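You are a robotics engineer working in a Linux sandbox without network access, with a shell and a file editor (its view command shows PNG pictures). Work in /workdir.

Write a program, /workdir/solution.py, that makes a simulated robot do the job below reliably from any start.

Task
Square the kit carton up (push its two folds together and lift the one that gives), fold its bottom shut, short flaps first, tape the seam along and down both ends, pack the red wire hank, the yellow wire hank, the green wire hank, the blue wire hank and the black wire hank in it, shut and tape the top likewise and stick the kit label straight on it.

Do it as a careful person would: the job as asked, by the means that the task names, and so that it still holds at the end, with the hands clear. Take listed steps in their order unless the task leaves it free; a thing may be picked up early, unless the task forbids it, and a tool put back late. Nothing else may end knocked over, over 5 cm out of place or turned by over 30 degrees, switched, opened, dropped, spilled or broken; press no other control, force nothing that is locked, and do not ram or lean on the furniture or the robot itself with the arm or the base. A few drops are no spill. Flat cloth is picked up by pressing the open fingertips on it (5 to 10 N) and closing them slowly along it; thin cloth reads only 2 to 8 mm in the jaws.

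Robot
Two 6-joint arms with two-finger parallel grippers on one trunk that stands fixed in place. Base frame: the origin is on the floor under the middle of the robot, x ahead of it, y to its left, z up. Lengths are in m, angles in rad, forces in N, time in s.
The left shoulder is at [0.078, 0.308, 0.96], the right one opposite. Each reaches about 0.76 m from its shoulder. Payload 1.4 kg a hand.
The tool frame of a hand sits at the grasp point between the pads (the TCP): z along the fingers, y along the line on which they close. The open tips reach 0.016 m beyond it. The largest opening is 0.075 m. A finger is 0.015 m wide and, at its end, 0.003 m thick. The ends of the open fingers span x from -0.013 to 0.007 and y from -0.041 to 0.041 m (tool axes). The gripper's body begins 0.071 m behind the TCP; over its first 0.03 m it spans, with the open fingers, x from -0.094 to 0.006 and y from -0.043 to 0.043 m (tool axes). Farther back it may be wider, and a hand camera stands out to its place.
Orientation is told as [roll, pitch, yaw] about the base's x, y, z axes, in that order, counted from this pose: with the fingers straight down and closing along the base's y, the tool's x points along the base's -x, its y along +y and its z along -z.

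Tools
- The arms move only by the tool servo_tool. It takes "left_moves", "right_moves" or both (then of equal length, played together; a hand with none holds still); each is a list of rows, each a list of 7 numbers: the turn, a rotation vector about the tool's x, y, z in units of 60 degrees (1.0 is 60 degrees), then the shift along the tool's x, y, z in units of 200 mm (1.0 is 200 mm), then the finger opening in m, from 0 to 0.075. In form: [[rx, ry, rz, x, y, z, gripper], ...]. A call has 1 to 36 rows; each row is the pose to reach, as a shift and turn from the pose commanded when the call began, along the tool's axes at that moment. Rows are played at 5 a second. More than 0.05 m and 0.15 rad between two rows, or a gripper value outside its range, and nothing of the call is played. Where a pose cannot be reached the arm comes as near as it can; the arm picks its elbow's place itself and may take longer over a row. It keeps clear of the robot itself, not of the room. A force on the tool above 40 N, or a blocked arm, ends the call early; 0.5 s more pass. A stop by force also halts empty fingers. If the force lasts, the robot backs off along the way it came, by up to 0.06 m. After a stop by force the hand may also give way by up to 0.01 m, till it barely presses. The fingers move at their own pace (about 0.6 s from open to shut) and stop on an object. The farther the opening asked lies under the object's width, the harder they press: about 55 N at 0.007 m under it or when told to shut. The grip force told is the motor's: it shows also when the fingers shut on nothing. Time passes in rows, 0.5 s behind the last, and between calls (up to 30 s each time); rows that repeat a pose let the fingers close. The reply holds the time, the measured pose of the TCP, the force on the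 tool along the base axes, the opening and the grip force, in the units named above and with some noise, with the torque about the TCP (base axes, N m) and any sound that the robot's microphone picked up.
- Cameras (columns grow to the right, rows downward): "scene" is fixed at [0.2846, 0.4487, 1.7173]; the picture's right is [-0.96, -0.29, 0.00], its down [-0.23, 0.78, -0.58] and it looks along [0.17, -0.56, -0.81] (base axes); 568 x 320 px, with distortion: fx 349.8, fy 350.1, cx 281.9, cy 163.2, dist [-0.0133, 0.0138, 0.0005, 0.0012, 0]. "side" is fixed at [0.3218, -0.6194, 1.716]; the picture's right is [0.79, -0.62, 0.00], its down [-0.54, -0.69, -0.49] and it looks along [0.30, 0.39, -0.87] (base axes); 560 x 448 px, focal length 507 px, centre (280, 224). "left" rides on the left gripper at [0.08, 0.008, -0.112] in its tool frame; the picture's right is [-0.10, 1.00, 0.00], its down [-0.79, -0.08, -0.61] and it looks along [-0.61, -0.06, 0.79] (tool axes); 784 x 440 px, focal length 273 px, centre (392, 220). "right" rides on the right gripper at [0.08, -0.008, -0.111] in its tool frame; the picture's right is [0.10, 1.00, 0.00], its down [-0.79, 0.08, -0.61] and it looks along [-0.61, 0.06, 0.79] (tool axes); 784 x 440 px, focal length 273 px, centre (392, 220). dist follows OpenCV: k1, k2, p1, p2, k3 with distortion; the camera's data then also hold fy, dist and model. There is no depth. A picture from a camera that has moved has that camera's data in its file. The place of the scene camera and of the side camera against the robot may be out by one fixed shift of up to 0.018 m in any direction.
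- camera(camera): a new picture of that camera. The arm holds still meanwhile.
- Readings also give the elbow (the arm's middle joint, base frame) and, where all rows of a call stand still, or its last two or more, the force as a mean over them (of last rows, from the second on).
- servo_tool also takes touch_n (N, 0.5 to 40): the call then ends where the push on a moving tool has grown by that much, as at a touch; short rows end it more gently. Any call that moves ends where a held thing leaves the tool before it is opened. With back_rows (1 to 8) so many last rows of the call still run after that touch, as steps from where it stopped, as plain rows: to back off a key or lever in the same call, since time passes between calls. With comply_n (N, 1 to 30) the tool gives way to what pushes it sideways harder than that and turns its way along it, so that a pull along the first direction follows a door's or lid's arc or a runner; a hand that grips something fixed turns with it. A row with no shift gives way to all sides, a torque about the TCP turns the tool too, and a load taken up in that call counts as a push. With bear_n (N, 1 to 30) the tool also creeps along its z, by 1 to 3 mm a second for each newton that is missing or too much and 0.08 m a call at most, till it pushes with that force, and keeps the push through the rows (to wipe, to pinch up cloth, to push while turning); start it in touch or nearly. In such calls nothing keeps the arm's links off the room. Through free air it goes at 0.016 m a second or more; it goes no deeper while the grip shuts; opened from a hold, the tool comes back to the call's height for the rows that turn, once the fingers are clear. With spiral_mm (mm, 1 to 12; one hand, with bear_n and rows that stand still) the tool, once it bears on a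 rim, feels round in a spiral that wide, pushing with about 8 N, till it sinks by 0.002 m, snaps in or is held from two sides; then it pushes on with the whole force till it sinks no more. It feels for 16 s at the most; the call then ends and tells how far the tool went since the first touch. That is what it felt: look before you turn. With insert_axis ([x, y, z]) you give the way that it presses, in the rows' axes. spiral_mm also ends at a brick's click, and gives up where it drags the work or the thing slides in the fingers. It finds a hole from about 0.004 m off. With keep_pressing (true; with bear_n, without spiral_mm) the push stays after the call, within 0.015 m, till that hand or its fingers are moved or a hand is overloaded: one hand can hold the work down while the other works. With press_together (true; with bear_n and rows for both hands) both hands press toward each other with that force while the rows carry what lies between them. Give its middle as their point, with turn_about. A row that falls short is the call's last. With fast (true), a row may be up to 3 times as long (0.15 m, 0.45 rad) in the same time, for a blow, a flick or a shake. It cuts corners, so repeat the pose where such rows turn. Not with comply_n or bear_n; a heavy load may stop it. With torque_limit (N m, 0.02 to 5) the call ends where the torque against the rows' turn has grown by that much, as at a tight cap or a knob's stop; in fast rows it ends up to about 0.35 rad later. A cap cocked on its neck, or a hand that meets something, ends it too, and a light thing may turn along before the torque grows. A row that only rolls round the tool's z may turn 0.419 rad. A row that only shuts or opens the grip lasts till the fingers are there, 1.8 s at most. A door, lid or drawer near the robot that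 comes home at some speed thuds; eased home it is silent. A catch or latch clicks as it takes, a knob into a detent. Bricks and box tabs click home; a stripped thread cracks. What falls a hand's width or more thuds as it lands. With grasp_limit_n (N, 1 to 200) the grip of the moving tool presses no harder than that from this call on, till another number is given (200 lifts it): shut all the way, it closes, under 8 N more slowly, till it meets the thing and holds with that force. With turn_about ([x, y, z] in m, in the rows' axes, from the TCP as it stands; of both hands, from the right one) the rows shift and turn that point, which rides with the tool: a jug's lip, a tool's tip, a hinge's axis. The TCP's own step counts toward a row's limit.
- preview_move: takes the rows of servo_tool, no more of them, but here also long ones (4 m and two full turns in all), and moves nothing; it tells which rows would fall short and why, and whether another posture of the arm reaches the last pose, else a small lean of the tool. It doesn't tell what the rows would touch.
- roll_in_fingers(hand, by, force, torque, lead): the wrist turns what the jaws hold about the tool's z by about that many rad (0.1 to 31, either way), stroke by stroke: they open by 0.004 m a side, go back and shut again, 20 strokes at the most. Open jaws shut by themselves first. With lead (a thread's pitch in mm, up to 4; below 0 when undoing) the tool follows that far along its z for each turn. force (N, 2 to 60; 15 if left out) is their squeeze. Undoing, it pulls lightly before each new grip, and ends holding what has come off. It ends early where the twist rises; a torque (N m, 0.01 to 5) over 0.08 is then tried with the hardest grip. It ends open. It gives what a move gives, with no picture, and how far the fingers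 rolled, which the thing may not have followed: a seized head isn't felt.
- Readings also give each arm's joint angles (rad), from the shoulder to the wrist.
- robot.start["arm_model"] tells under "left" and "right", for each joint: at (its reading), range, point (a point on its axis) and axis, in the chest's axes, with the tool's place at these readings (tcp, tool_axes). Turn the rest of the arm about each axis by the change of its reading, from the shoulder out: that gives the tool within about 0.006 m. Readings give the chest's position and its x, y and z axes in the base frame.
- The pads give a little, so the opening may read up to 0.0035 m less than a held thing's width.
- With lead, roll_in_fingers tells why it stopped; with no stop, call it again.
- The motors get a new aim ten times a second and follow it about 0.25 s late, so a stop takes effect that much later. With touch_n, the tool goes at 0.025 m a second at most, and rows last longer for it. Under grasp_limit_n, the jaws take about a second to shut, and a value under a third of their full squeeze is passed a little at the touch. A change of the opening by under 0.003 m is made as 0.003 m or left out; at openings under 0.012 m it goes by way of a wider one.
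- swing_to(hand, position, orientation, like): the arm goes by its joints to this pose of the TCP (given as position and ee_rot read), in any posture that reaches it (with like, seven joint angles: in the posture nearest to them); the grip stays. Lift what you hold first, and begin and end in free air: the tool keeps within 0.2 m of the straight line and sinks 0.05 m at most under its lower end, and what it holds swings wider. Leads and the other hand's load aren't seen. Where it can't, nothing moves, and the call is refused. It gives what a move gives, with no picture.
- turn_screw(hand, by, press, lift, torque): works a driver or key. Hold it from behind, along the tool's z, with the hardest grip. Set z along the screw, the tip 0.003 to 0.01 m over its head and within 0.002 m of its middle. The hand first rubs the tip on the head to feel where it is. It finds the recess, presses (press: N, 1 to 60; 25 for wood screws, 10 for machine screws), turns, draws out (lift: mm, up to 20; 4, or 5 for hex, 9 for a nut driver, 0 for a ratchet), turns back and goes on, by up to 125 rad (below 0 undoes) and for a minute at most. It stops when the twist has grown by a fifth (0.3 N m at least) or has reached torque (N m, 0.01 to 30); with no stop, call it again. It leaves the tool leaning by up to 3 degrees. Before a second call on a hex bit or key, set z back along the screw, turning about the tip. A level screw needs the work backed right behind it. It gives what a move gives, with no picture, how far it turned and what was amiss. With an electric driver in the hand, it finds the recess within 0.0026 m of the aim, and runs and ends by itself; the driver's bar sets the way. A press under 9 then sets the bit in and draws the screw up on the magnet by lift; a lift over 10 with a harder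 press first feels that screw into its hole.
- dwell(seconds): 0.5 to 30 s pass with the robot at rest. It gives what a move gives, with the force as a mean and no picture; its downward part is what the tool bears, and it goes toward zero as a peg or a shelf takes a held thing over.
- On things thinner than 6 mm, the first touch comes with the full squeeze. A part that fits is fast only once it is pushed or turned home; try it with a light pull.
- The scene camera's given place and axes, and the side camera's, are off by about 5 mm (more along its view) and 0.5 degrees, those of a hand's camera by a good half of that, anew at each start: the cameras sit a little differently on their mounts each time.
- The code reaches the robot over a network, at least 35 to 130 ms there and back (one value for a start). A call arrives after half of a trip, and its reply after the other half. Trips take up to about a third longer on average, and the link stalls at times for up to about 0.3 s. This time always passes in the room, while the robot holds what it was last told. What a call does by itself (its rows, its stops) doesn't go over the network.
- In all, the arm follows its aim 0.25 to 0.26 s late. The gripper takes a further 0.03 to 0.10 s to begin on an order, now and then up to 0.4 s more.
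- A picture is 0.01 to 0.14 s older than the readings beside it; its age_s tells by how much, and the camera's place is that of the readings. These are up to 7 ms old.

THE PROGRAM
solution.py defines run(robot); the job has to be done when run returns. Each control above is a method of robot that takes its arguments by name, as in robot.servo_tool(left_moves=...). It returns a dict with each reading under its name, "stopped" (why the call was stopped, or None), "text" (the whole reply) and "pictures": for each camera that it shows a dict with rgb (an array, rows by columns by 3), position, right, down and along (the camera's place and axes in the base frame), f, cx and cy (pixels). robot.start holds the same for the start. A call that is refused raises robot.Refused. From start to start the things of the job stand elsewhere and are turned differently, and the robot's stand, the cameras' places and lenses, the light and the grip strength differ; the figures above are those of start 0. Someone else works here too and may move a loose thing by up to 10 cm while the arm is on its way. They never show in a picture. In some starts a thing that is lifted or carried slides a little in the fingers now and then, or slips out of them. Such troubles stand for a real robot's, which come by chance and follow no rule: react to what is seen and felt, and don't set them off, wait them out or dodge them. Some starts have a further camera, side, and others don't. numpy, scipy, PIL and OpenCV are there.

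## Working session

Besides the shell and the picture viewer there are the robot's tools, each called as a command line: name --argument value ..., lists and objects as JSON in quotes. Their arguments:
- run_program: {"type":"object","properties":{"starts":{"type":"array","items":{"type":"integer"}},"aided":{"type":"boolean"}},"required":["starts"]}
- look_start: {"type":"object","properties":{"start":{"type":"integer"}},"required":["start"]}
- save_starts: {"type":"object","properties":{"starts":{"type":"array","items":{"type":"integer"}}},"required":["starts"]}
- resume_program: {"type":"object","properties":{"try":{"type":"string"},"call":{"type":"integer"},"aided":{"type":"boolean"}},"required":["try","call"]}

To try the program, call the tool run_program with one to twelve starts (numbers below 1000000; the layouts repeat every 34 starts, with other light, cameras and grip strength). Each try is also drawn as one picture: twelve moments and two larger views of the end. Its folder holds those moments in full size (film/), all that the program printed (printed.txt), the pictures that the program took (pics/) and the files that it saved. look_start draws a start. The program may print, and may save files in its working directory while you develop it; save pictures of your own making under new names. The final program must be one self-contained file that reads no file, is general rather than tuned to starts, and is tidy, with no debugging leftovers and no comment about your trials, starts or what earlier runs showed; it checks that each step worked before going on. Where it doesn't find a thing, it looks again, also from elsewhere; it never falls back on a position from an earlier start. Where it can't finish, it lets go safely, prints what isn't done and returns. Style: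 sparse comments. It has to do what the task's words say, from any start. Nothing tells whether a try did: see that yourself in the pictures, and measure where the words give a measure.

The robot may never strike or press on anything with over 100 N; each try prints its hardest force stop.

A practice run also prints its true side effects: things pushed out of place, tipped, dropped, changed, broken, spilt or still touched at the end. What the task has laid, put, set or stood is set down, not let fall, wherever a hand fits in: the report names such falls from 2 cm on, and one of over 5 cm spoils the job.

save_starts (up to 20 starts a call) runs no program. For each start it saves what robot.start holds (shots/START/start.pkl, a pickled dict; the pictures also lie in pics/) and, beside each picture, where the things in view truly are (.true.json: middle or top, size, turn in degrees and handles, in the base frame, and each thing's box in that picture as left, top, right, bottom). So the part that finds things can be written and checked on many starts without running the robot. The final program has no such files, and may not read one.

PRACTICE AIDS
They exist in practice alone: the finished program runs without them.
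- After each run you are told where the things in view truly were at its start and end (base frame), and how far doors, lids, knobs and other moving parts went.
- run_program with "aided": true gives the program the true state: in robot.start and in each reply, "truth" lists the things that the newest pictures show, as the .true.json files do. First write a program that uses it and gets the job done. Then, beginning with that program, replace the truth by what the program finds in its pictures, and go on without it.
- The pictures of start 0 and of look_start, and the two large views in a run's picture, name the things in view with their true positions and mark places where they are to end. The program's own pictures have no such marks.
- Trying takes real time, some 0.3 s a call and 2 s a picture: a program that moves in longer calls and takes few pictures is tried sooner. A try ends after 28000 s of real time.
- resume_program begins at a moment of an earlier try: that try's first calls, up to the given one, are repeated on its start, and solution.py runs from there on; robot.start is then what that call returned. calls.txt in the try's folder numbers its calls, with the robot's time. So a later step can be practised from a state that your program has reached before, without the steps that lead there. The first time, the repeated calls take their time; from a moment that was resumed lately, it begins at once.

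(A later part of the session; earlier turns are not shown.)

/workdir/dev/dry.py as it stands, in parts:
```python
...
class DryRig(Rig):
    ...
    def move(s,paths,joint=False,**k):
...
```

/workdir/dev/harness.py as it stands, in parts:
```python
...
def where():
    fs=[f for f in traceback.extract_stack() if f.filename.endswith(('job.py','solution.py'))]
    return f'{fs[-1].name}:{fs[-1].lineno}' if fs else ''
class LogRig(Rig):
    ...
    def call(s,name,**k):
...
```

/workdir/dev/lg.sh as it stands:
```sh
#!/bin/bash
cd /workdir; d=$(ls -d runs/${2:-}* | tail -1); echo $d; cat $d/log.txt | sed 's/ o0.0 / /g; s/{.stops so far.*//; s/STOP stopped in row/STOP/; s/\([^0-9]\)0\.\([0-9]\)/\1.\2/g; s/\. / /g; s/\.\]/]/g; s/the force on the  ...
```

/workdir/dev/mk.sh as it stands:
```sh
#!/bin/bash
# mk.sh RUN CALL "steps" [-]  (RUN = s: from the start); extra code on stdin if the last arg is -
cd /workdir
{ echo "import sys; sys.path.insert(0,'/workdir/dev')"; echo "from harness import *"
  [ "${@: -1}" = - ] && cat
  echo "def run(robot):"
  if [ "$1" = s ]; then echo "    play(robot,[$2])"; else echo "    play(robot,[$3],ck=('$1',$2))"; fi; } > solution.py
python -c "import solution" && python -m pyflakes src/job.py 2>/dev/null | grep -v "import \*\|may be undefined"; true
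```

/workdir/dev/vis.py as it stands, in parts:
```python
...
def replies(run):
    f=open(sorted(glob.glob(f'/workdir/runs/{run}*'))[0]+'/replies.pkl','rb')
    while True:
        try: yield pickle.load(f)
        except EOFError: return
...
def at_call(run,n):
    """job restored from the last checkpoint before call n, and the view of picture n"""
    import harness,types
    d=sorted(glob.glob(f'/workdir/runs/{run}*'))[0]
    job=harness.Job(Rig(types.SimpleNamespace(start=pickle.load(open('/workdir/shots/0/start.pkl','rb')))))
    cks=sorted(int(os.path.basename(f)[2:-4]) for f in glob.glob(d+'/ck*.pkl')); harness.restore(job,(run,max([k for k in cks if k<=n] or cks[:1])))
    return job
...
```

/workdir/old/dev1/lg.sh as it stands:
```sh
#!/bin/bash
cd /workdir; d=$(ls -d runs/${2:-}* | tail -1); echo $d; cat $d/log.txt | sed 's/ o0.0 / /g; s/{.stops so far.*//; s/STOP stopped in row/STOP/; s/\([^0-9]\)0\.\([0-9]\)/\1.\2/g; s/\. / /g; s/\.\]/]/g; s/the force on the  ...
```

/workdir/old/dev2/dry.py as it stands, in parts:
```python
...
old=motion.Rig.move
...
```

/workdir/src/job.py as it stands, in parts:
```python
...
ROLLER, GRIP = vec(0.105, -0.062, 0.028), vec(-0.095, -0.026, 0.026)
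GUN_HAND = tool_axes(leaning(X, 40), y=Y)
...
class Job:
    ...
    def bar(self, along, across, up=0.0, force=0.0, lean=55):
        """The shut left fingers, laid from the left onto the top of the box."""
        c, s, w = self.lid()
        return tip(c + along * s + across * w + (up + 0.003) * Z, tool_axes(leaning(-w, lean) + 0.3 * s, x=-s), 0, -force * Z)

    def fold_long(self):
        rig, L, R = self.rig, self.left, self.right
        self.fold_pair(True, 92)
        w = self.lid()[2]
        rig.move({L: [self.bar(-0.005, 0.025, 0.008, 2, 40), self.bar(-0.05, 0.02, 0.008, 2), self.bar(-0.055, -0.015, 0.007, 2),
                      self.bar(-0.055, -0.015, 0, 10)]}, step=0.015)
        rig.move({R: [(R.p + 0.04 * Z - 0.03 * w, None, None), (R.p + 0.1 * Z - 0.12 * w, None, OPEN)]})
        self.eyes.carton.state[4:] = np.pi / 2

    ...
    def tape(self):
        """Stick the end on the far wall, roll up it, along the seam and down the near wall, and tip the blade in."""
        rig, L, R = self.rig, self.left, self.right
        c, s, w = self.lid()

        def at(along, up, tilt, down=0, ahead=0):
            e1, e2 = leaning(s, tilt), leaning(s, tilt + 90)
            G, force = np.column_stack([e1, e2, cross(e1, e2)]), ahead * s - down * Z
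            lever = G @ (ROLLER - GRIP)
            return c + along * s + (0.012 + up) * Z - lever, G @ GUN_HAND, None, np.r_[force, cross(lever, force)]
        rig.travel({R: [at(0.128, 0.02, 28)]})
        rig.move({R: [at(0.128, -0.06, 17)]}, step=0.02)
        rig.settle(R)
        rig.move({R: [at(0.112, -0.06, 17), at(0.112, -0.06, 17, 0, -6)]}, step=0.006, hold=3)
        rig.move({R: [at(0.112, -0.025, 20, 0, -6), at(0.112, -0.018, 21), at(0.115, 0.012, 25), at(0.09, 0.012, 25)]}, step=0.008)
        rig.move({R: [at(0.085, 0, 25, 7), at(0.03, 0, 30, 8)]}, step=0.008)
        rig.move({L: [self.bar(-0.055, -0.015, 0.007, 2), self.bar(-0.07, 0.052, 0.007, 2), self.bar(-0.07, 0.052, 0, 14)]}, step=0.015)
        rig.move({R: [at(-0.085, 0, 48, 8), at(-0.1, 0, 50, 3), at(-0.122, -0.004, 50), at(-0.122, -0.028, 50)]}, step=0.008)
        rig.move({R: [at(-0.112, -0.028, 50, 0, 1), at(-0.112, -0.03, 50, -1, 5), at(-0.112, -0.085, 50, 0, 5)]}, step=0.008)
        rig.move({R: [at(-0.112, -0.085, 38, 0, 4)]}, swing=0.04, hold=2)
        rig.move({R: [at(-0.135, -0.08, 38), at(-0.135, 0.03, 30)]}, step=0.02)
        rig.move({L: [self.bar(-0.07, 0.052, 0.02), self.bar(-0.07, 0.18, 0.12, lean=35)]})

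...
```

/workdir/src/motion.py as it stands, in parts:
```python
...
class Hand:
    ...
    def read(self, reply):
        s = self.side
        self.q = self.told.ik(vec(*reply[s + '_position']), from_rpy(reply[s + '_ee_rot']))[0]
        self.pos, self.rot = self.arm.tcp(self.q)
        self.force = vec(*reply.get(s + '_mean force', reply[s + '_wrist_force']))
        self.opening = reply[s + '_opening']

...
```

```bash
cd /workdir; H=400 dev/lg.sh 200 069_start3 | grep -v "cam \|CHECKP" | sed -n '10,78p'
```

```text
#140 t222.9 stand_up:301  R[.366 -.212 .92 ] F[-3 0 2] o.0027 e[14 7 22][2 -5 0]
      C[.454, -.18, .746] yaw-83.0 tilt4 KBF=-19 LW=91 RW=91
#141 t226.0 stand_up:304  R[.431 -.155 1.018] F[-10 -4 -7] o.0026 e[1 0 -2][0 0 0]
      C[.308, -.129, .873] yaw-90.0 tilt75 KBF=-7 LW=90 RW=90
#142 t229.2 stand_up:305  R[.51 -.158 .965] F[-4 1 6] o.0026 e[-10 -3 5][-1 2 0]
      C[.37, -.127, .857] yaw-90.0 tilt90 KBF=8 KTF=3 LW=87 RW=87
#143 t231.7 stand_up:306  R[.509 -.158 .966] F[-1 -0 -1] o.0396 e[-11 -3 6][-1 2 0]
      C[.368, -.126, .856] yaw-90.0 tilt90 KBF=1 KTF=1 LW=87 RW=87
#144 t233.1 stand_up:307  R[.521 -.152 1.029] F[3 1 -1] o.0396 e[1 3 9][1 -1 0]
      C[.368, -.126, .856] yaw-90.0 tilt90 KBF=1 LW=87 RW=87
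== fold_short
#145 t237.8 fold_pair:328  L[.441 .018 1.041] F[-12 6 -9] e[-2 0 -2][-1 0 0] R[.443 -.289 1.042] F[11 -3 6] e[0 -2 -2][0 0 0]
carton inverted [ .441 -.131] [-90  85  -1  -2  -1   2] 86 [.03 .06]
#149 t240.4 fold_pair:330  L[.434 0 .96 ] F[-1 2 3] e[-1 -2 -4][-1 0 0] R[.433 -.263 .963] F[3 -3 4] e[-1 0 0][0 0 0]
#150 t241.3 fold_pair:331 swing_to L[.434 .001 .959] F[-7 3 -5] e[-1 -1 -4][-1 0 0]
#151 t242.3 fold_pair:331  L[.435 .003 .963] F[-7 3 -4] e[0 1 -1][0 0 0]
#152 t247.2 fold_pair:332  L[.435 -.057 .871] F[-12 9 0] e[0 3 0][0 0 0] R[.432 -.204 .869] F[-6 0 3] e[-2 -3 -2][0 1 0]
      C[.368, -.126, .856] yaw-91.0 tilt90 FBF=-2 LBF=146 LW=87 RBF=149 RW=87
#153 t249.8 fold_short:337 dwell L[.435 -.056 .871] F[-12 10 0] e[1 4 0][0 0 0] R[.432 -.205 .869] F[-7 1 3] e[-2 -3 -2][0 1 0]
      C[.368, -.126, .856] yaw-91.0 tilt90 FBF=-2 LBF=146 LW=87 RBF=150 RW=87
#154 t253.0 fold_short:338  L[.434 -.07 .974] F[-2 1 -6] e[-1 0 0][0 0 0] R[.435 -.191 .975] F[-1 2 -5] e[1 0 1][0 0 0]
      C[.367, -.127, .856] yaw-90.0 tilt90 FBF=-2 KBF=-2 LBF=84 LW=87 RBF=85 RW=87
== turn_box
#155 t255.8 turn_box:344  L[.361 .15 1.021] F[8 -2 3] e[1 0 1][0 0 0] R[.435 -.191 1.034] F[-8 1 -5] e[1 0 1][0 0 0]
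carton inverted [ .443 -.132] [-91  86  87  -5  91   1] 90 [.01 .05]
#158 t260.6 turn_box:351  R[.515 -.133 .948] F[0 -1 2] o.0498 e[0 0 -7][-1 1 0]
      C[.367, -.127, .856] yaw-90.0 tilt90 FBF=-2 KBF=-2 KTF=1 LBF=84 LW=87 RBF=85 RW=87
#159 t262.6 turn_box:352  R[.515 -.133 .946] F[2 0 4] o.0026 e[0 0 -9][-1 1 0]
      C[.371, -.125, .856] yaw-91.0 tilt90 FBF=-1 KBF=2 KTF=1 LBF=84 LW=87 RBF=85 RW=87
#160 t266.7 turn_box:353  R[.45 -.214 .951] F[9 3 2] o.0026 e[-1 -2 -4][0 1 0]
      C[.449, -.068, .857] yaw-179.0 tilt89 FBF=-1 KBF=-1 KTF=1 LBF=84 LW=87 RBF=85 RW=87
#161 t268.9 turn_box:354  R[.45 -.214 .951] F[-0 0 -0] o.0396 e[-2 -2 -4][0 1 0]
      C[.449, -.069, .856] yaw-179.0 tilt90 FBF=-1 KBF=-1 KTF=1 LBF=83 LW=87 RBF=85 RW=87
#162 t270.1 turn_box:355  R[.455 -.213 1.007] F[-7 -2 -3] o.0396 e[4 -1 2][0 -1 -1]
== fold_long
#163 t272.4 fold_pair:328  L[.438 -.019 1.042] F[-13 7 -8] e[-2 -2 -5][0 1 0] R[.446 -.265 1.047] F[-8 3 -5] e[1 -2 0][0 0 0]
      C[.449, -.069, .856] yaw-179.0 tilt90 FBF=-1 FTF=1 KBF=-1 LBF=83 LW=87 RBF=85 RW=87
      C[.449, -.069, .856] yaw-179.0 tilt90 FBF=-1 FTF=1 KBF=-1 KTF=1 LBF=83 LW=87 RBF=85
      C[.449, -.069, .856] yaw-179.0 tilt90 FBF=-1 FTF=1 KBF=-1 LBF=83 LW=87 RBF=85 RW=87
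carton inverted [ .447 -.141] [ 0 89 87 -3 91  1] 111 [.03 .07]
#167 t274.7 fold_pair:330  L[.44 -.036 .964] F[7 -3 2] e[0 2 -3][0 0 0] R[.438 -.244 .966] F[6 -2 4] e[-2 0 -1][0 1 0]
#168 t275.7 fold_pair:331  L[.442 -.04 .969] F[-7 5 -5] e[2 -2 2][0 -1 0]
      C[.449, -.069, .856] yaw-179.0 tilt90 FBF=-1 KBF=-1 KTF=1 LBF=83 LW=87 RBF=85 RW=87
#169 t276.8 fold_pair:331  L[.439 -.039 .966] F[7 -3 2] e[0 -1 -1][0 0 0]
      C[.449, -.069, .856] yaw-179.0 tilt90 FBF=-1 FTF=1 KBF=-1 LBF=83 LW=87 RBF=85 RW=87
#170 t280.2 fold_pair:332  L[.44 -.104 .919] F[2 3 13] e[1 11 1][2 1 1] R[.441 -.177 .919] F[2 -5 13] e[2 -11 1][-2 0 -2]
      C[.449, -.07, .856] yaw-179.0 tilt90 FBF=90 KBF=90 LBF=90 LW=90 RBF=90 RW=90
#171 t283.5 fold_long:372  L[.39 -.141 .913] F[0 4 15] e[6 3 -3][0 0 2]
      C[.442, -.067, .856] yaw-179.0 tilt90 FBF=84 KBF=90 LBF=90 LW=93 RBF=90 RW=93
#172 t285.7 fold_long:374  R[.441 -.288 1.019] F[-9 4 -5] o.0747 e[2 -2 1][0 0 0]
      C[.442, -.07, .856] yaw-179.0 tilt90 FBF=84 KBF=90 KTF=2 LBF=90 RBF=90 RW=93
== take_gun
#173 t288.9 take_gun:380  R[.566 -.653 .903] F[3 -3 3] o.0747 e[2 -7 -3][0 -1 -1]
      C[.442, -.07, .856] yaw-179.0 tilt90 FBF=84 KBF=90 LBF=90 RBF=90 RW=93
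#174 t290.7 take_gun:381  R[.56 -.65 .82] F[-1 0 3] o.0747 e[-4 -4 -6][0 0 0]
#175 t291.9 take_gun:382  R[.565 -.647 .828] F[8 -6 -4] o.0747 e[1 -1 2][0 0 0]
#176 t293.8 take_gun:383  R[.562 -.644 .759] F[-1 -1 4] o.0747 e[-2 2 -7][1 1 0]
#177 t295.6 take_gun:384  R[.563 -.645 .759] F[-6 4 4] o.0218 e[-1 1 -7][0 0 0]
#178 t298.2 take_gun:386  R[.566 -.646 .982] F[-1 2 -9] o.0218 e[3 0 16][-1 -2 0]
      C[.442, -.071, .856] yaw-179.0 tilt90 FBF=84 KBF=90 LBF=90 RBF=90 RW=93
== tape
#179 t302.8 tape:410  R[.511 -.135 1.132] F[12 -1 -0] o.0218 e[-2 4 2][0 0 1]
#180 t304.9 tape:411  R[.552 -.136 1.055] F[-17 3 -11] o.0218 e[1 2 -3][1 1 0]
#181 t305.9 tape:412  R[.549 -.137 1.055] F[7 -0 -6] o.0218 e[-2 2 -3][0 1 0]
#182 t306.9 tape:412  R[.551 -.137 1.061] F[0 -1 -8] o.0218 e[0 1 3][0 0 0]
#183 t309.3 tape:413  R[.533 -.135 1.058] F[19 -2 -1] o.0218 e[-2 4 0][0 1 0]
#184 t313.4 tape:414  R[.486 -.137 1.127] F[13 -4 2] o.0218 e[1 2 3][0 0 0] {'heard': 'rip'}
      C[.43, -.076, .856] yaw-178.0 tilt90 FBF=84 KBF=90 LBF=90 RBF=90 RW=93
#185 t316.6 tape:415  R[.422 -.148 1.101] F[7 -3 7] o.0218 e[14 -9 -7][-5 -4 -3]
```

View /workdir/runs/069_start3/film.png

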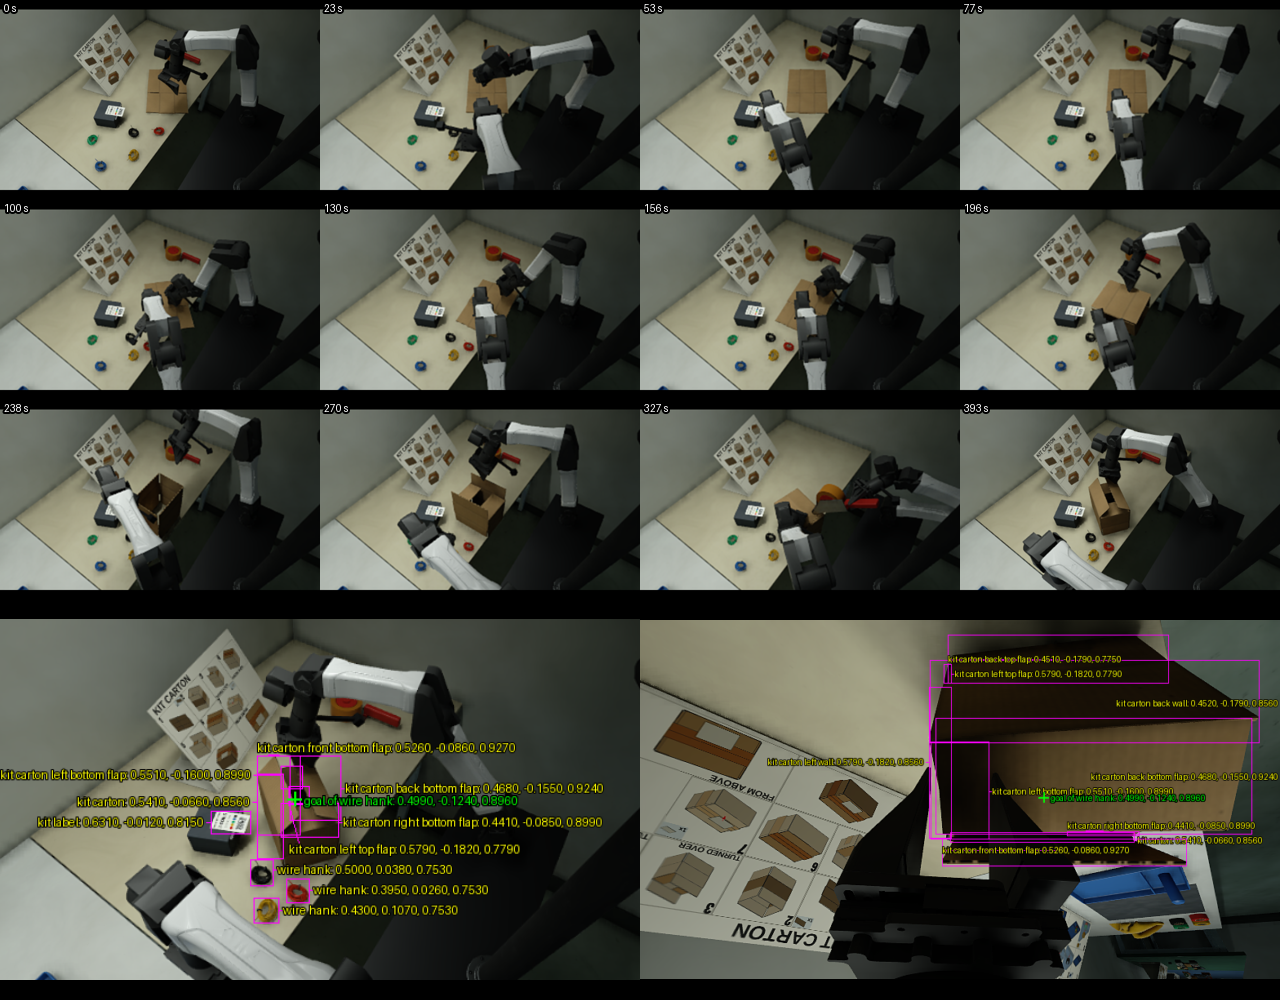

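```bash
cd /workdir; H=400 dev/lg.sh 200 069_start3 | grep -v "cam \|CHECKP" | sed -n '78,96p'; echo OLD; sed -n '/== tape/,/== put/p' runs/054_start20/log.txt | grep -v "cam " | cut -c1-190 | head -24; grep -n "def tape" -A32 old/dev2/job.py | tail -22; python - <<'E'
import sys; sys.path.insert(0,'dev')
from vis import *
for r in replies('069_start3'):
    for t in r[3].get('truth') or []:
        if ('gun' in t['name'] or 'tape' in t['name']) and r[0] in (173,175,178,183,184): print(r[0],t)
print(at_call('069_start3',175).eyes.gun.state)
E
```

```text
#185 t316.6 tape:415  R[.422 -.148 1.101] F[7 -3 7] o.0218 e[14 -9 -7][-5 -4 -3]
      C[.429, -.076, .856] yaw-178.0 tilt90 FBF=84 KBF=90 LBF=90 RBF=90 RW=93
#186 t319.6 tape:416  L[.368 -.078 .911] F[-2 -0 17] e[-1 -1 -4][0 -1 -1]
      C[.438, -.03, .856] yaw163.0 tilt90 FBF=86 KBF=90 LBF=90 RBF=90 RW=93
#187 t326.7 tape:417  R[.199 -.138 1.061] F[2 -2 3] o.0218 e[5 1 16][1 -5 0] {'heard': 'snap'}
#188 t329.7 tape:418  R[.223 -.14 1.025] F[2 1 3] o.0218 e[18 -1 38][-2 -17 0]
#189 t331.9 tape:419  R[.265 -.139 1.052] F[-3 5 -5] o.0218 e[25 0 42][-1 -19 2]
#190 t334.6 tape:420  R[.241 -.137 1.14 ] F[-4 4 -10] o.0218 e[-2 2 3][1 -2 2]
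#191 t337.6 tape:421  L[.37 .048 1.041] F[-0 -1 -5] e[1 0 2][0 -1 0]
      C[.44, -.022, .856] yaw161.0 tilt90 FBF=49 FTF=2 KBF=53 LBF=88 RBF=88 RW=92
== put_gun_back
#192 t343.3 put_gun_back:391  R[.563 -.645 .876] F[-0 -1 -1] o.0218 e[0 1 -10][0 0 0]
#193 t345.3 put_gun_back:392  R[.561 -.644 .774] F[-1 1 -1] o.0218 e[-2 2 -12][0 1 0]
#194 t346.5 put_gun_back:393  R[.567 -.647 .79 ] F[13 -13 -6] o.0218 e[4 -1 4][-1 -1 0]
#195 t347.7 put_gun_back:393  R[.567 -.647 .788] F[-11 8 -2] o.0218 e[3 -1 2][-1 -1 0]
#196 t349.6 put_gun_back:394  R[.566 -.646 .762] F[0 -1 -1] o.0218 e[2 0 -2][0 -1 0]
#197 t350.8 put_gun_back:396  R[.565 -.646 .762] F[1 -2 1] o.0218 e[1 0 -4][0 0 0]
#198 t352.4 put_gun_back:397  R[.565 -.646 .761] F[3 -3 1] o.0598 e[1 0 -5][0 0 0]
#199 t354.2 put_gun_back:398  R[.567 -.645 .883] F[-6 5 -0] o.0598 e[3 1 -3][0 0 0]
OLD
173 {'name': 'red tape gun', 'centre': [0.623, -0.625, 0.769], 'size': [0.307, 0.125, 0.058], 'yaw': -1.0, 'tilt': 0, 'foot_top_z': [0.74, 0.798], 'handles': [[0.529, -0.642, 0.769]]}
175 {'name': 'red tape gun', 'centre': [0.623, -0.625, 0.769], 'size': [0.307, 0.125, 0.058], 'yaw': -1.0, 'tilt': 0, 'foot_top_z': [0.74, 0.798], 'handles': [[0.529, -0.642, 0.769]]}
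178 {'name': 'red tape gun', 'centre': [0.622, -0.624, 0.994], 'size': [0.307, 0.125, 0.058], 'yaw': 0.0, 'tilt': 8, 'foot_top_z': [0.943, 1.045], 'handles': [[0.529, -0.642, 0.985]]}
183 {'name': 'red tape gun', 'centre': [0.566, -0.141, 1.006], 'size': [0.307, 0.125, 0.058], 'yaw': 9.0, 'tilt': 93, 'foot_top_z': [0.839, 1.172], 'handles': [[0.521, -0.145, 1.089]]}
184 {'name': 'red tape gun', 'centre': [0.523, -0.142, 1.078], 'size': [0.307, 0.125, 0.058], 'yaw': 7.0, 'tilt': 93, 'foot_top_z': [0.912, 1.245], 'handles': [[0.467, -0.146, 1.155]]}
[ 0.659 -0.619  0.009]
```

```bash
cd /workdir; python - <<'E'
s=open('src/job.py').read()
s=s.replace('''        rig.move({L: [self.bar(-0.055, -0.015, 0.007, 2), self.bar(-0.07, 0.052, 0.007, 2), self.bar(-0.07, 0.052, 0, 14)]}, step=0.015)
''','''        rig.move({L: [self.bar(-0.055, -0.015, 0.022), self.bar(-0.065, 0.05, 0.022), self.bar(-0.065, 0.05, 0.004), self.bar(-0.065, 0.05, 0, 15)]}, step=0.015)
''').replace("self.bar(-0.055, -0.015, 0, 10)]}","self.bar(-0.055, -0.015, 0, 14)]}").replace("[self.bar(-0.07, 0.052, 0.02), self.bar(-0.07, 0.18, 0.12, lean=35)]","[self.bar(-0.065, 0.05, 0.025), self.bar(-0.065, 0.18, 0.12, lean=35)]")
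open('src/job.py','w').write(s)
E
cat >> dev/harness.py <<'E'
def snap(job,*cams):
    for c in cams or ('left','right','scene'): job.rig.call('camera',camera=c)
def watch(job,where_,*cams):
    """take pictures after every move made in the named functions"""
    rig=job.rig; old=rig.play
    def play_(plans,**k):
        ok=old(plans,**k)
        if where().split(':')[0] in where_: snap(job,*cams)
        return ok
    rig.play=play_
E
dev/mk.sh 069_start3 178 "(watch,'tape','left'),'tape','put_gun_back',snap,'tip_over','set_upright',snap"; tail -3 runs/069_start3/calls.txt | cut -c1-100
```

```text
215 390.2 s servo_tool
216 391.9 s servo_tool
217 393.1 s servo_tool
```

resume_program --try "069_start3" --call 178 --aided true

```text
start 3: the program ran to its end; ended at 396 s after 58 calls; force stops 0; side effects: kit carton back top is still touched; kit carton front top is still touched; picture: runs/070_start3/film.png
truly, at the start (base frame, m): kit carton middle [0.485, -0.277, 0.742], turned -57.0 degrees; wire hank middle [0.402, -0.073, 0.753], turned -22.0 degrees; kit carton inside top [0.452, -0.298, 0.813], turned -57.0 degrees; wire hank middle [0.43, 0.107, 0.753], turned -36.0 degrees; wire hank middle [0.642, 0.151, 0.753], turned 54.0 degrees; wire hank middle [0.525, 0.229, 0.753], turned 86.0 degrees; wire hank middle [0.505, 0.007, 0.753], turned 0.0 degrees; kit label middle [0.631, -0.012, 0.815], turned -65.0 degrees; kit carton left bottom flap middle [0.404, -0.294, 0.748], turned to 0.0 degrees (shut 90.0, open 0.0); kit carton left wall middle [0.469, -0.252, 0.748], turned to 2.0 degrees (shut 90.0, open 0.0); kit carton front bottom flap middle [0.417, -0.321, 0.742], turned to 0.0 degrees (shut 90.0, open 0.0);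 kit carton left top flap middle [0.533, -0.209, 0.748], turned to 0.0 degrees (shut 90.0, open 0.0); kit carton front top flap middle [0.553, -0.232, 0.742], turned to 0.0 degrees (shut 90.0, open 0.0); kit carton back bottom flap middle [0.494, -0.438, 0.751], turned to 0.0 degrees (shut 90.0, open 0.0); kit carton back wall middle [0.562, -0.394, 0.751], turned to 178.0 degrees (shut 90.0, open 0.0); kit carton back top flap middle [0.63, -0.349, 0.751], turned to 0.0 degrees (shut 90.0, open 0.0)
truly, at the end (base frame, m): kit carton middle [0.293, -0.075, 0.83], turned 173.0 degrees; wire hank middle [0.395, 0.026, 0.753], turned -70.0 degrees; wire hank middle [0.43, 0.107, 0.753], turned -36.0 degrees; wire hank middle [0.642, 0.151, 0.753], turned 54.0 degrees; wire hank middle [0.525, 0.229, 0.753], turned 86.0 degrees; wire hank middle [0.5, 0.038, 0.753], turned 1.0 degrees; kit label middle [0.631, -0.012, 0.815], turned -65.0 degrees; kit carton back bottom flap middle [0.337, -0.183, 0.844], turned to 89.9 degrees (shut 90.0, open 0.0); kit carton right bottom flap middle [0.31, -0.142, 0.907], turned to 89.7 degrees (shut 90.0, open 0.0); kit carton front bottom flap middle [0.336, -0.111, 0.848], turned to 89.8 degrees (shut 90.0, open 0.0); kit carton back wall middle [0.294, -0.219, 0.83], turned to 87.4 degrees (shut 90.0, open 0.0); kit carton right wall middle [0.258, -0.142, 0.926], turned to 92.6 degrees (shut 90.0, open 0.0); label feeder middle [0.666, 0.003, 0.777], turned -65.0 degrees; kit carton back top flap middle [0.217, -0.218, 0.802], turned to 0.9 degrees (shut 90.0, open 0.0); kit carton right top flap middle [0.186, -0.142, 0.899], turned to 0.0 degrees (shut 90.0, open 0.0); kit carton left top flap middle [0.256, -0.151, 0.708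], turned to 0.1 degrees (shut 90.0, open 0.0)
truly, parts that move: kit carton left bottom flap turns from 90 (shut) to 0 (open) degrees: 0 at the start, 0 to 146.4 on the way, 89.7 at the end; kit carton left wall turns from 90 (shut) to 0 (open) degrees: 2 at the start, 2 to 92.6 on the way, 92.6 at the end; kit carton front bottom flap turns from 90 (shut) to 0 (open) degrees: 0 at the start, -1.5 to 90.3 on the way, 89.8 at the end; kit carton left top flap turns from 90 (shut) to 0 (open) degrees: 0 at the start, 0 to 0.1 on the way, 0.1 at the end; kit carton front top flap turns from 90 (shut) to 0 (open) degrees: 0 at the start, -0.6 to 1.5 on the way, 1.3 at the end; kit carton back bottom flap turns from 90 (shut) to 0 (open) degrees: 0 at the start, -19.1 to 90.3 on the way, 89.9 at the end; kit carton back wall turns from 90 (shut) to 0 (open) degrees: 178 at the start, 87.4 to 178 on the way, 87.4 at the end; kit carton back top flap turns from 90 (shut) to 0 (open) degrees: 0 at the start, 0 to 3 on the way, 0.9 at the end
```

```bash
cd /workdir; H=400 dev/lg.sh 170 | grep -v "cam \|CHECKP\|put_gun_back:" | head -70; python dev/sheet.py 070 3 0.62 left 179-204
```

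```text
runs/070_start3
== watch tape left
== tape
#179 t302.8 tape:410  R[.511 -.135 1.133] F[13 -2 2] o.0218 e[-2 3 4][1 -1 1]
      C[.442, -.071, .856] yaw-179.0 tilt90 FBF=84 KBF=90 LBF=90 RBF=90 RW=93
#181 t305.0 tape:411  R[.552 -.137 1.055] F[-17 4 -9] o.0218 e[1 2 -3][1 1 0]
#183 t306.2 tape:412  R[.549 -.137 1.054] F[6 1 -6] o.0218 e[-2 2 -3][0 1 0]
#185 t307.3 tape:412  R[.549 -.138 1.055] F[8 -1 -4] o.0218 e[-2 1 -3][0 1 0]
#187 t309.9 tape:413  R[.533 -.136 1.058] F[20 -2 -1] o.0218 e[-2 3 1][0 1 0]
#189 t314.1 tape:414  R[.486 -.137 1.127] F[14 -3 2] o.0218 e[1 1 3][0 0 0] {'heard': 'rip'}
      C[.432, -.076, .856] yaw-179.0 tilt90 FBF=84 KBF=90 LBF=90 RBF=90 RW=93
#191 t317.4 tape:415  R[.414 -.142 1.105] F[7 -3 6] o.0218 e[6 -3 -2][-2 -1 -1] {'heard': 'rip, rip'}
      C[.432, -.076, .856] yaw-179.0 tilt90 FBF=89 KBF=90 LBF=90 RBF=90 RW=93
#193 t321.4 tape:416  L[.373 -.077 .911] F[1 1 18] e[-2 2 -4][0 0 -1]
      C[.432, -.074, .856] yaw-179.0 tilt90 FBF=90 KBF=90 LBF=90 RBF=90 RW=93
#195 t328.5 tape:417  R[.2 -.138 1.061] F[2 -3 3] o.0218 e[6 1 16][0 -5 0] {'heard': 'rip, rip, rip, rip'}
      C[.432, -.075, .856] yaw-179.0 tilt90 FBF=90 FTF=-0 KBF=90 LBF=90 RBF=90 RW=93
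#197 t331.7 tape:418  R[.225 -.141 1.025] F[2 0 3] o.0218 e[20 -2 38][-2 -17 0]
#199 t334.0 tape:419  R[.264 -.139 1.053] F[-3 4 -4] o.0218 e[24 0 42][-1 -19 2] {'heard': 'snap, rip'}
#201 t336.8 tape:420  R[.24 -.137 1.141] F[-3 3 -10] o.0218 e[-3 2 4][1 -2 2] {'heard': 'rip'}
      C[.432, -.075, .856] yaw-179.0 tilt90 FBF=90 FTF=-1 KBF=90 LBF=90 RBF=90 RW=93
#203 t339.7 tape:421  L[.375 .047 1.042] F[-2 -0 -6] e[1 0 3][0 -1 0]
      C[.432, -.072, .856] yaw-179.0 tilt90 FBF=90 FTF=1 KBF=90 LBF=90 LW=93 RBF=90 RW=93
== put_gun_back
== snap
      C[.432, -.072, .856] yaw-179.0 tilt90 FBF=90 FTF=1 KBF=90 LBF=90 RBF=90 RW=93
== tip_over
#215 t360.2 through:433  L[.381 -.036 .84 ] F[3 0 3] e[-3 1 -4][1 1 0] R[.379 -.244 .842] F[-0 -1 3] e[-5 1 -2][0 1 0]
      C[.432, -.072, .856] yaw-179.0 tilt90 FBF=90 FTF=1 KBF=90 KTF=1 RBF=90 RW=93
#216 t361.5 tip_over:437  L[.385 -.038 .844] F[0 1 -4] e[1 -1 0][0 0 0] R[.386 -.245 .844] F[-5 1 2] e[2 0 0][0 0 0]
#217 t363.5 through:433  L[.384 -.056 .843] F[-7 14 2] e[0 1 -1][0 0 0] R[.381 -.225 .842] F[7 -11 -1] e[-3 -1 -3][0 0 0]
      C[.435, -.068, .856] yaw-180.0 tilt90 FBF=90 FTF=1 KBF=90 KTF=1 RBF=90 RW=93
#218 t367.8 through:433  L[.413 -.055 .956] F[-12 13 -4] e[-9 1 -16][2 2 -1] R[.424 -.224 .973] F[-8 -6 -1] e[2 0 0][0 0 0]
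      C[.422, -.073, .88] yaw19.0 tilt84 FBF=90 FTF=1 KBF=90 KTF=1 RBF=90 RW=93
#219 t370.0 through:433  L[.423 -.055 .926] F[-1 9 8] e[1 1 6][0 0 0] R[.43 -.225 .925] F[1 -10 6] e[9 -1 5][-1 -2 0]
      C[.432, -.07, .852] yaw9.0 tilt88 FBF=90 FTF=1 KBF=90 KTF=1 RBF=90 RW=93
#220 t373.1 through:433  L[.421 .003 1.01 ] F[-1 -1 -6] e[-1 0 0][0 0 0] R[.422 -.284 1.008] F[-8 6 -3] e[0 0 -2][0 0 0]
      C[.293, -.075, .83] yaw173.0 tilt88 FBF=90 KBF=90 KTF=1 LBF=90 RBF=90 RW=93
== set_upright
      C[.293, -.075, .83] yaw173.0 tilt88 FBF=90 FTF=2 KBF=90 KTF=1 RBF=90 RW=93
carton on end [ .265 -.104] [85 90  0  0  0  0] 9 [0   .45]
#224 t380.1 set_upright:457  L[.299 .3 .999] F[7 -2 2] e[-1 0 -1][0 0 0] R[.115 -.165 1.001] F[-1 6 0] o.0499 e[-2 5 -5][1 2 -2]
      C[.294, -.075, .83] yaw173.0 tilt88 FBF=90 FTF=1 KBF=90 KTF=1 RBF=90 RW=93
#225 t381.1 set_upright:458  R[.12 -.154 .993] F[-1 -3 4] o.0499 e[-3 -44 27][1 11 -2] {'right hand out of reach, approached as far as the arm can': "row 2 (row 2: the ar
#226 t381.9 set_upright:458 swing_to R[.12 -.154 .994] F[0 0 0] o.0499 e[0 0 1][0 0 0] {'the right forearm leant on something, up to 7 N': ''}
#227 t382.9 set_upright:460  R[.121 -.153 .992] F[-9 -4 3] o.0499 e[-47 -48 47][-1 0 1] {'right hand out of reach, approached as far as the arm can': "row 1 (row 1: the a
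#228 t383.8 set_upright:460 swing_to R[.121 -.154 .993] F[-0 -0 0] o.0499 e[0 -1 1][0 0 0] {'the right forearm leant on something, up to 11 N': ''}
#229 t385.4 set_upright:461  R[.121 -.154 .993] F[-2 -0 -0] e[0 -1 1][0 0 0] {'the right forearm leant on something, up to 5 N': ''}
#230 t390.1 set_upright:465  R[.523 -.212 .97 ] F[-12 -2 -2] e[4 -2 3][0 -1 0] {'the right forearm leant on something, up to 13 N': ''}
#231 t392.5 set_upright:466  R[.519 -.212 .888] F[10 2 3] e[0 -2 1][0 0 -1]
      C[.294, -.075, .83] yaw173.0 tilt88 FBF=90 KBF=90 KTF=1 RBF=90 RW=93
#232 t394.7 set_upright:467  R[.519 -.212 .887] F[0 0 0] o.04 e[0 -2 0][0 0 0]
#233 t395.9 set_upright:468  R[.522 -.212 .947] F[-12 -2 -4] o.04 e[3 -1 0][0 -1 -1]
      C[.293, -.075, .83] yaw173.0 tilt88 FBF=90 KBF=90 KTF=1 RBF=90 RW=93
== snap
/workdir/runs/070_start3 15
```

View /workdir/out/a.png

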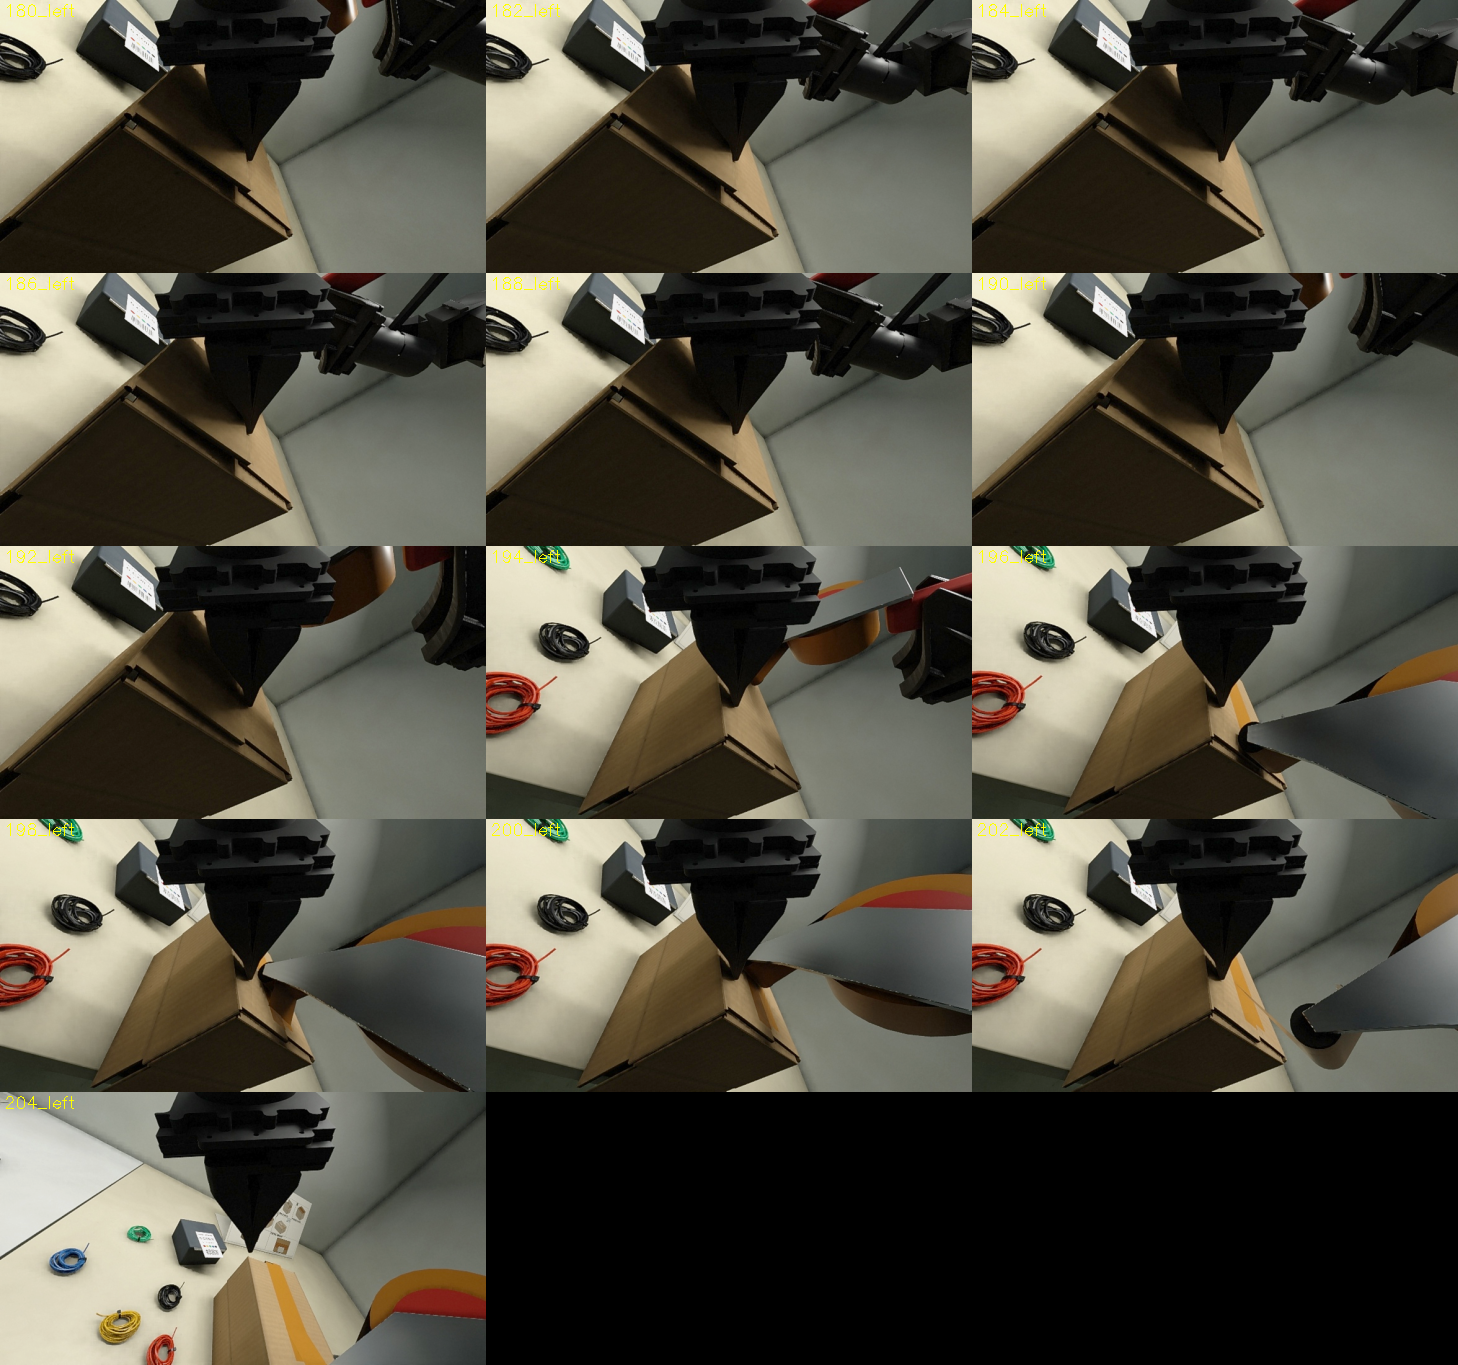

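```bash
cd /workdir; python - <<'E'
import sys; sys.path.insert(0,'dev')
from vis import *
for r in replies('070_start3'):
    if r[0] in (179,187,189,191,193,195,197): print(r[0],r[4]['left']['pos'],r[4]['left']['force'])
    if r[0] in (217,218,219,220):
        print(r[0],[(t['name'][11:],t['centre']) for t in r[3].get('truth') or [] if t['name'][11:] in('','left wall','right wall','left top flap','right top flap','back wall')])
E
ls runs/070_start3/film; python - <<'E'
import cv2,glob,numpy as np
fs=sorted(glob.glob('/workdir/runs/070_start3/film/*'))
ims=[cv2.imread(f) for f in fs[-4:]]; print([i.shape for i in ims])
ims=[cv2.resize(cv2.convertScaleAbs(i,alpha=1.5),(640,360)) for i in ims]
cv2.imwrite('/workdir/out/a.png',np.vstack([np.hstack(ims[:2]),np.hstack(ims[2:])]))
E
```

```text
179 [ 0.39  -0.145  0.912] [ 1.   1.7 12.7]
187 [ 0.39  -0.146  0.912] [ 0.19  1.9  12.91]
189 [ 0.384 -0.149  0.912] [-1.3  1.3 11.9]
191 [ 0.384 -0.149  0.912] [-0.5  0.8 13.1]
193 [ 0.373 -0.077  0.911] [ 0.8  0.8 18.5]
195 [ 0.373 -0.077  0.911] [-0.5  0.8 17.7]
197 [ 0.373 -0.077  0.911] [-0.4 -0.1 18.1]
217 [('', [0.435, -0.068, 0.856]), ('', [0.395, 0.026, 0.753]), ('', [0.43, 0.107, 0.753]), ('', [0.642, 0.151, 0.753]), ('', [0.525, 0.229, 0.753]), ('', [0.5, 0.038, 0.753]), ('', [0.631, -0.012, 0.815]), ('back wall', [0.441, -0.211, 0.856]), ('right wall', [0.336, -0.14, 0.856]), ('right top flap', [0.336, -0.14, 0.779])]
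218 [('', [0.422, -0.073, 0.88]), ('', [0.395, 0.026, 0.753]), ('', [0.43, 0.107, 0.753]), ('', [0.642, 0.151, 0.753]), ('', [0.525, 0.229, 0.753]), ('', [0.5, 0.038, 0.753]), ('', [0.631, -0.012, 0.815]), ('back wall', [0.428, -0.217, 0.888]), ('right wall', [0.459, -0.134, 0.979]), ('right top flap', [0.386, -0.135, 1.005])]
219 [('', [0.432, -0.07, 0.852]), ('', [0.395, 0.026, 0.753]), ('', [0.43, 0.107, 0.753]), ('', [0.642, 0.151, 0.753]), ('', [0.525, 0.229, 0.753]), ('', [0.5, 0.038, 0.753]), ('', [0.631, -0.012, 0.815]), ('back wall', [0.436, -0.213, 0.851]), ('right wall', [0.47, -0.136, 0.946]), ('right top flap', [0.398, -0.138, 0.974])]
220 [('', [0.293, -0.075, 0.83]), ('', [0.395, 0.026, 0.753]), ('', [0.43, 0.107, 0.753]), ('', [0.642, 0.151, 0.753]), ('', [0.525, 0.229, 0.753]), ('', [0.5, 0.038, 0.753]), ('', [0.631, -0.012, 0.815]), ('back wall', [0.294, -0.219, 0.83]), ('right wall', [0.258, -0.142, 0.926]), ('right top flap', [0.186, -0.142, 0.899])]
00_209s.png
01_221s.png
02_247s.png
03_261s.png
04_275s.png
05_291s.png
06_329s.png
07_348s.png
08_356s.png
09_374s.png
10_396s.png
11_396s.png
[(400, 640, 3), (400, 640, 3), (400, 640, 3), (400, 640, 3)]
```

View /workdir/out/a.png

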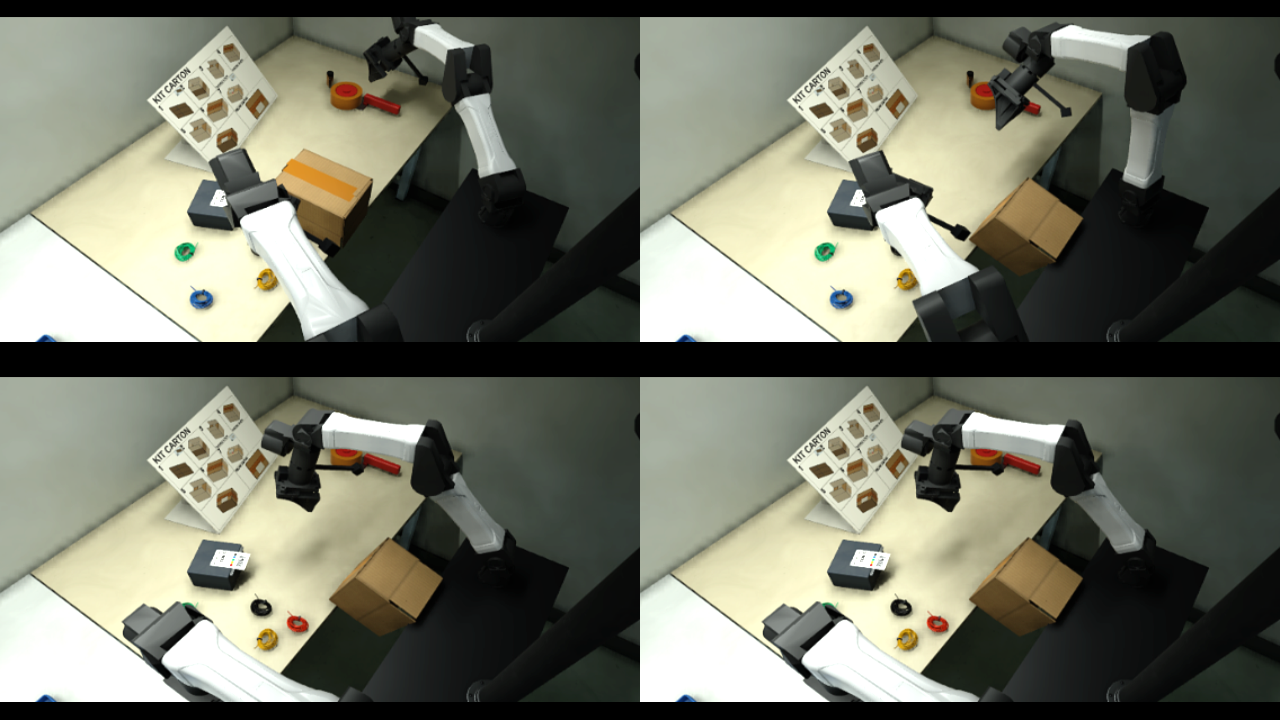

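```bash
cd /workdir; cat > dev/gunerr.py <<'E'
from vis import *
from job import *
for r in replies(sys.argv[1]):
    h=r[4]['right']
    for t in r[3].get('truth') or []:
        if 'gun' in t['name'] and h['weight'] and r[1]!='camera':
            G=h['rot']@GUN_HAND.T; o=h['pos']-G@GRIP; c=o+G@vec(-.0345,-.008,.029)
            print(r[0],'roller',(o+G@ROLLER).round(3),'true-read',((t['centre']-c)*1000).round(),'tilt',t['tilt'],round(np.degrees(np.arccos(G[2,2]))),'low',t['foot_top_z'])
E
cd dev; python gunerr.py 070_start3 | head -16
```

```text
179 roller [ 0.575 -0.135  0.94 ] true-read [-5. -2. -2.] tilt 93 91 low [0.921, 1.253]
181 roller [ 0.573 -0.136  0.852] true-read [-6. -0. -0.] tilt 93 91 low [0.835, 1.167]
183 roller [ 0.569 -0.137  0.852] true-read [-5.  0. -1.] tilt 93 90 low [0.834, 1.166]
185 roller [ 0.57  -0.14   0.853] true-read [-5. -0. -1.] tilt 92 90 low [0.835, 1.166]
187 roller [ 0.555 -0.138  0.856] true-read [-0. -2.  0.] tilt 92 90 low [0.84, 1.172]
189 roller [ 0.538 -0.139  0.931] true-read [-5. -2. -2.] tilt 93 90 low [0.912, 1.245]
191 roller [ 0.487 -0.152  0.916] true-read [-4. -2.  0.] tilt 91 88 low [0.9, 1.226]
193 roller [ 0.486 -0.15   0.915] true-read [-4. -2. -1.] tilt 91 88 low [0.899, 1.226]
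195 roller [ 0.343 -0.139  0.915] true-read [-4. -2. -3.] tilt 92 90 low [0.898, 1.175]
197 roller [ 0.395 -0.147  0.914] true-read [-4. -1. -3.] tilt 89 88 low [0.9, 1.13]
199 roller [ 0.413 -0.141  0.915] true-read [-5. -1. -2.] tilt 90 89 low [0.899, 1.166]
201 roller [ 0.315 -0.134  0.952] true-read [-5. -1. -5.] tilt 93 91 low [0.93, 1.258]
203 roller [ 0.314 -0.134  0.952] true-read [-5. -1. -5.] tilt 93 91 low [0.93, 1.258]
205 roller [ 0.764 -0.679  0.881] true-read [-3.  1.  3.] tilt 2 1 low [0.85, 0.917]
206 roller [ 0.762 -0.679  0.778] true-read [-2.  1.  3.] tilt 2 1 low [0.747, 0.817]
207 roller [ 0.767 -0.68   0.793] true-read [-3.  1.  1.] tilt 1 2 low [0.759, 0.823]
```

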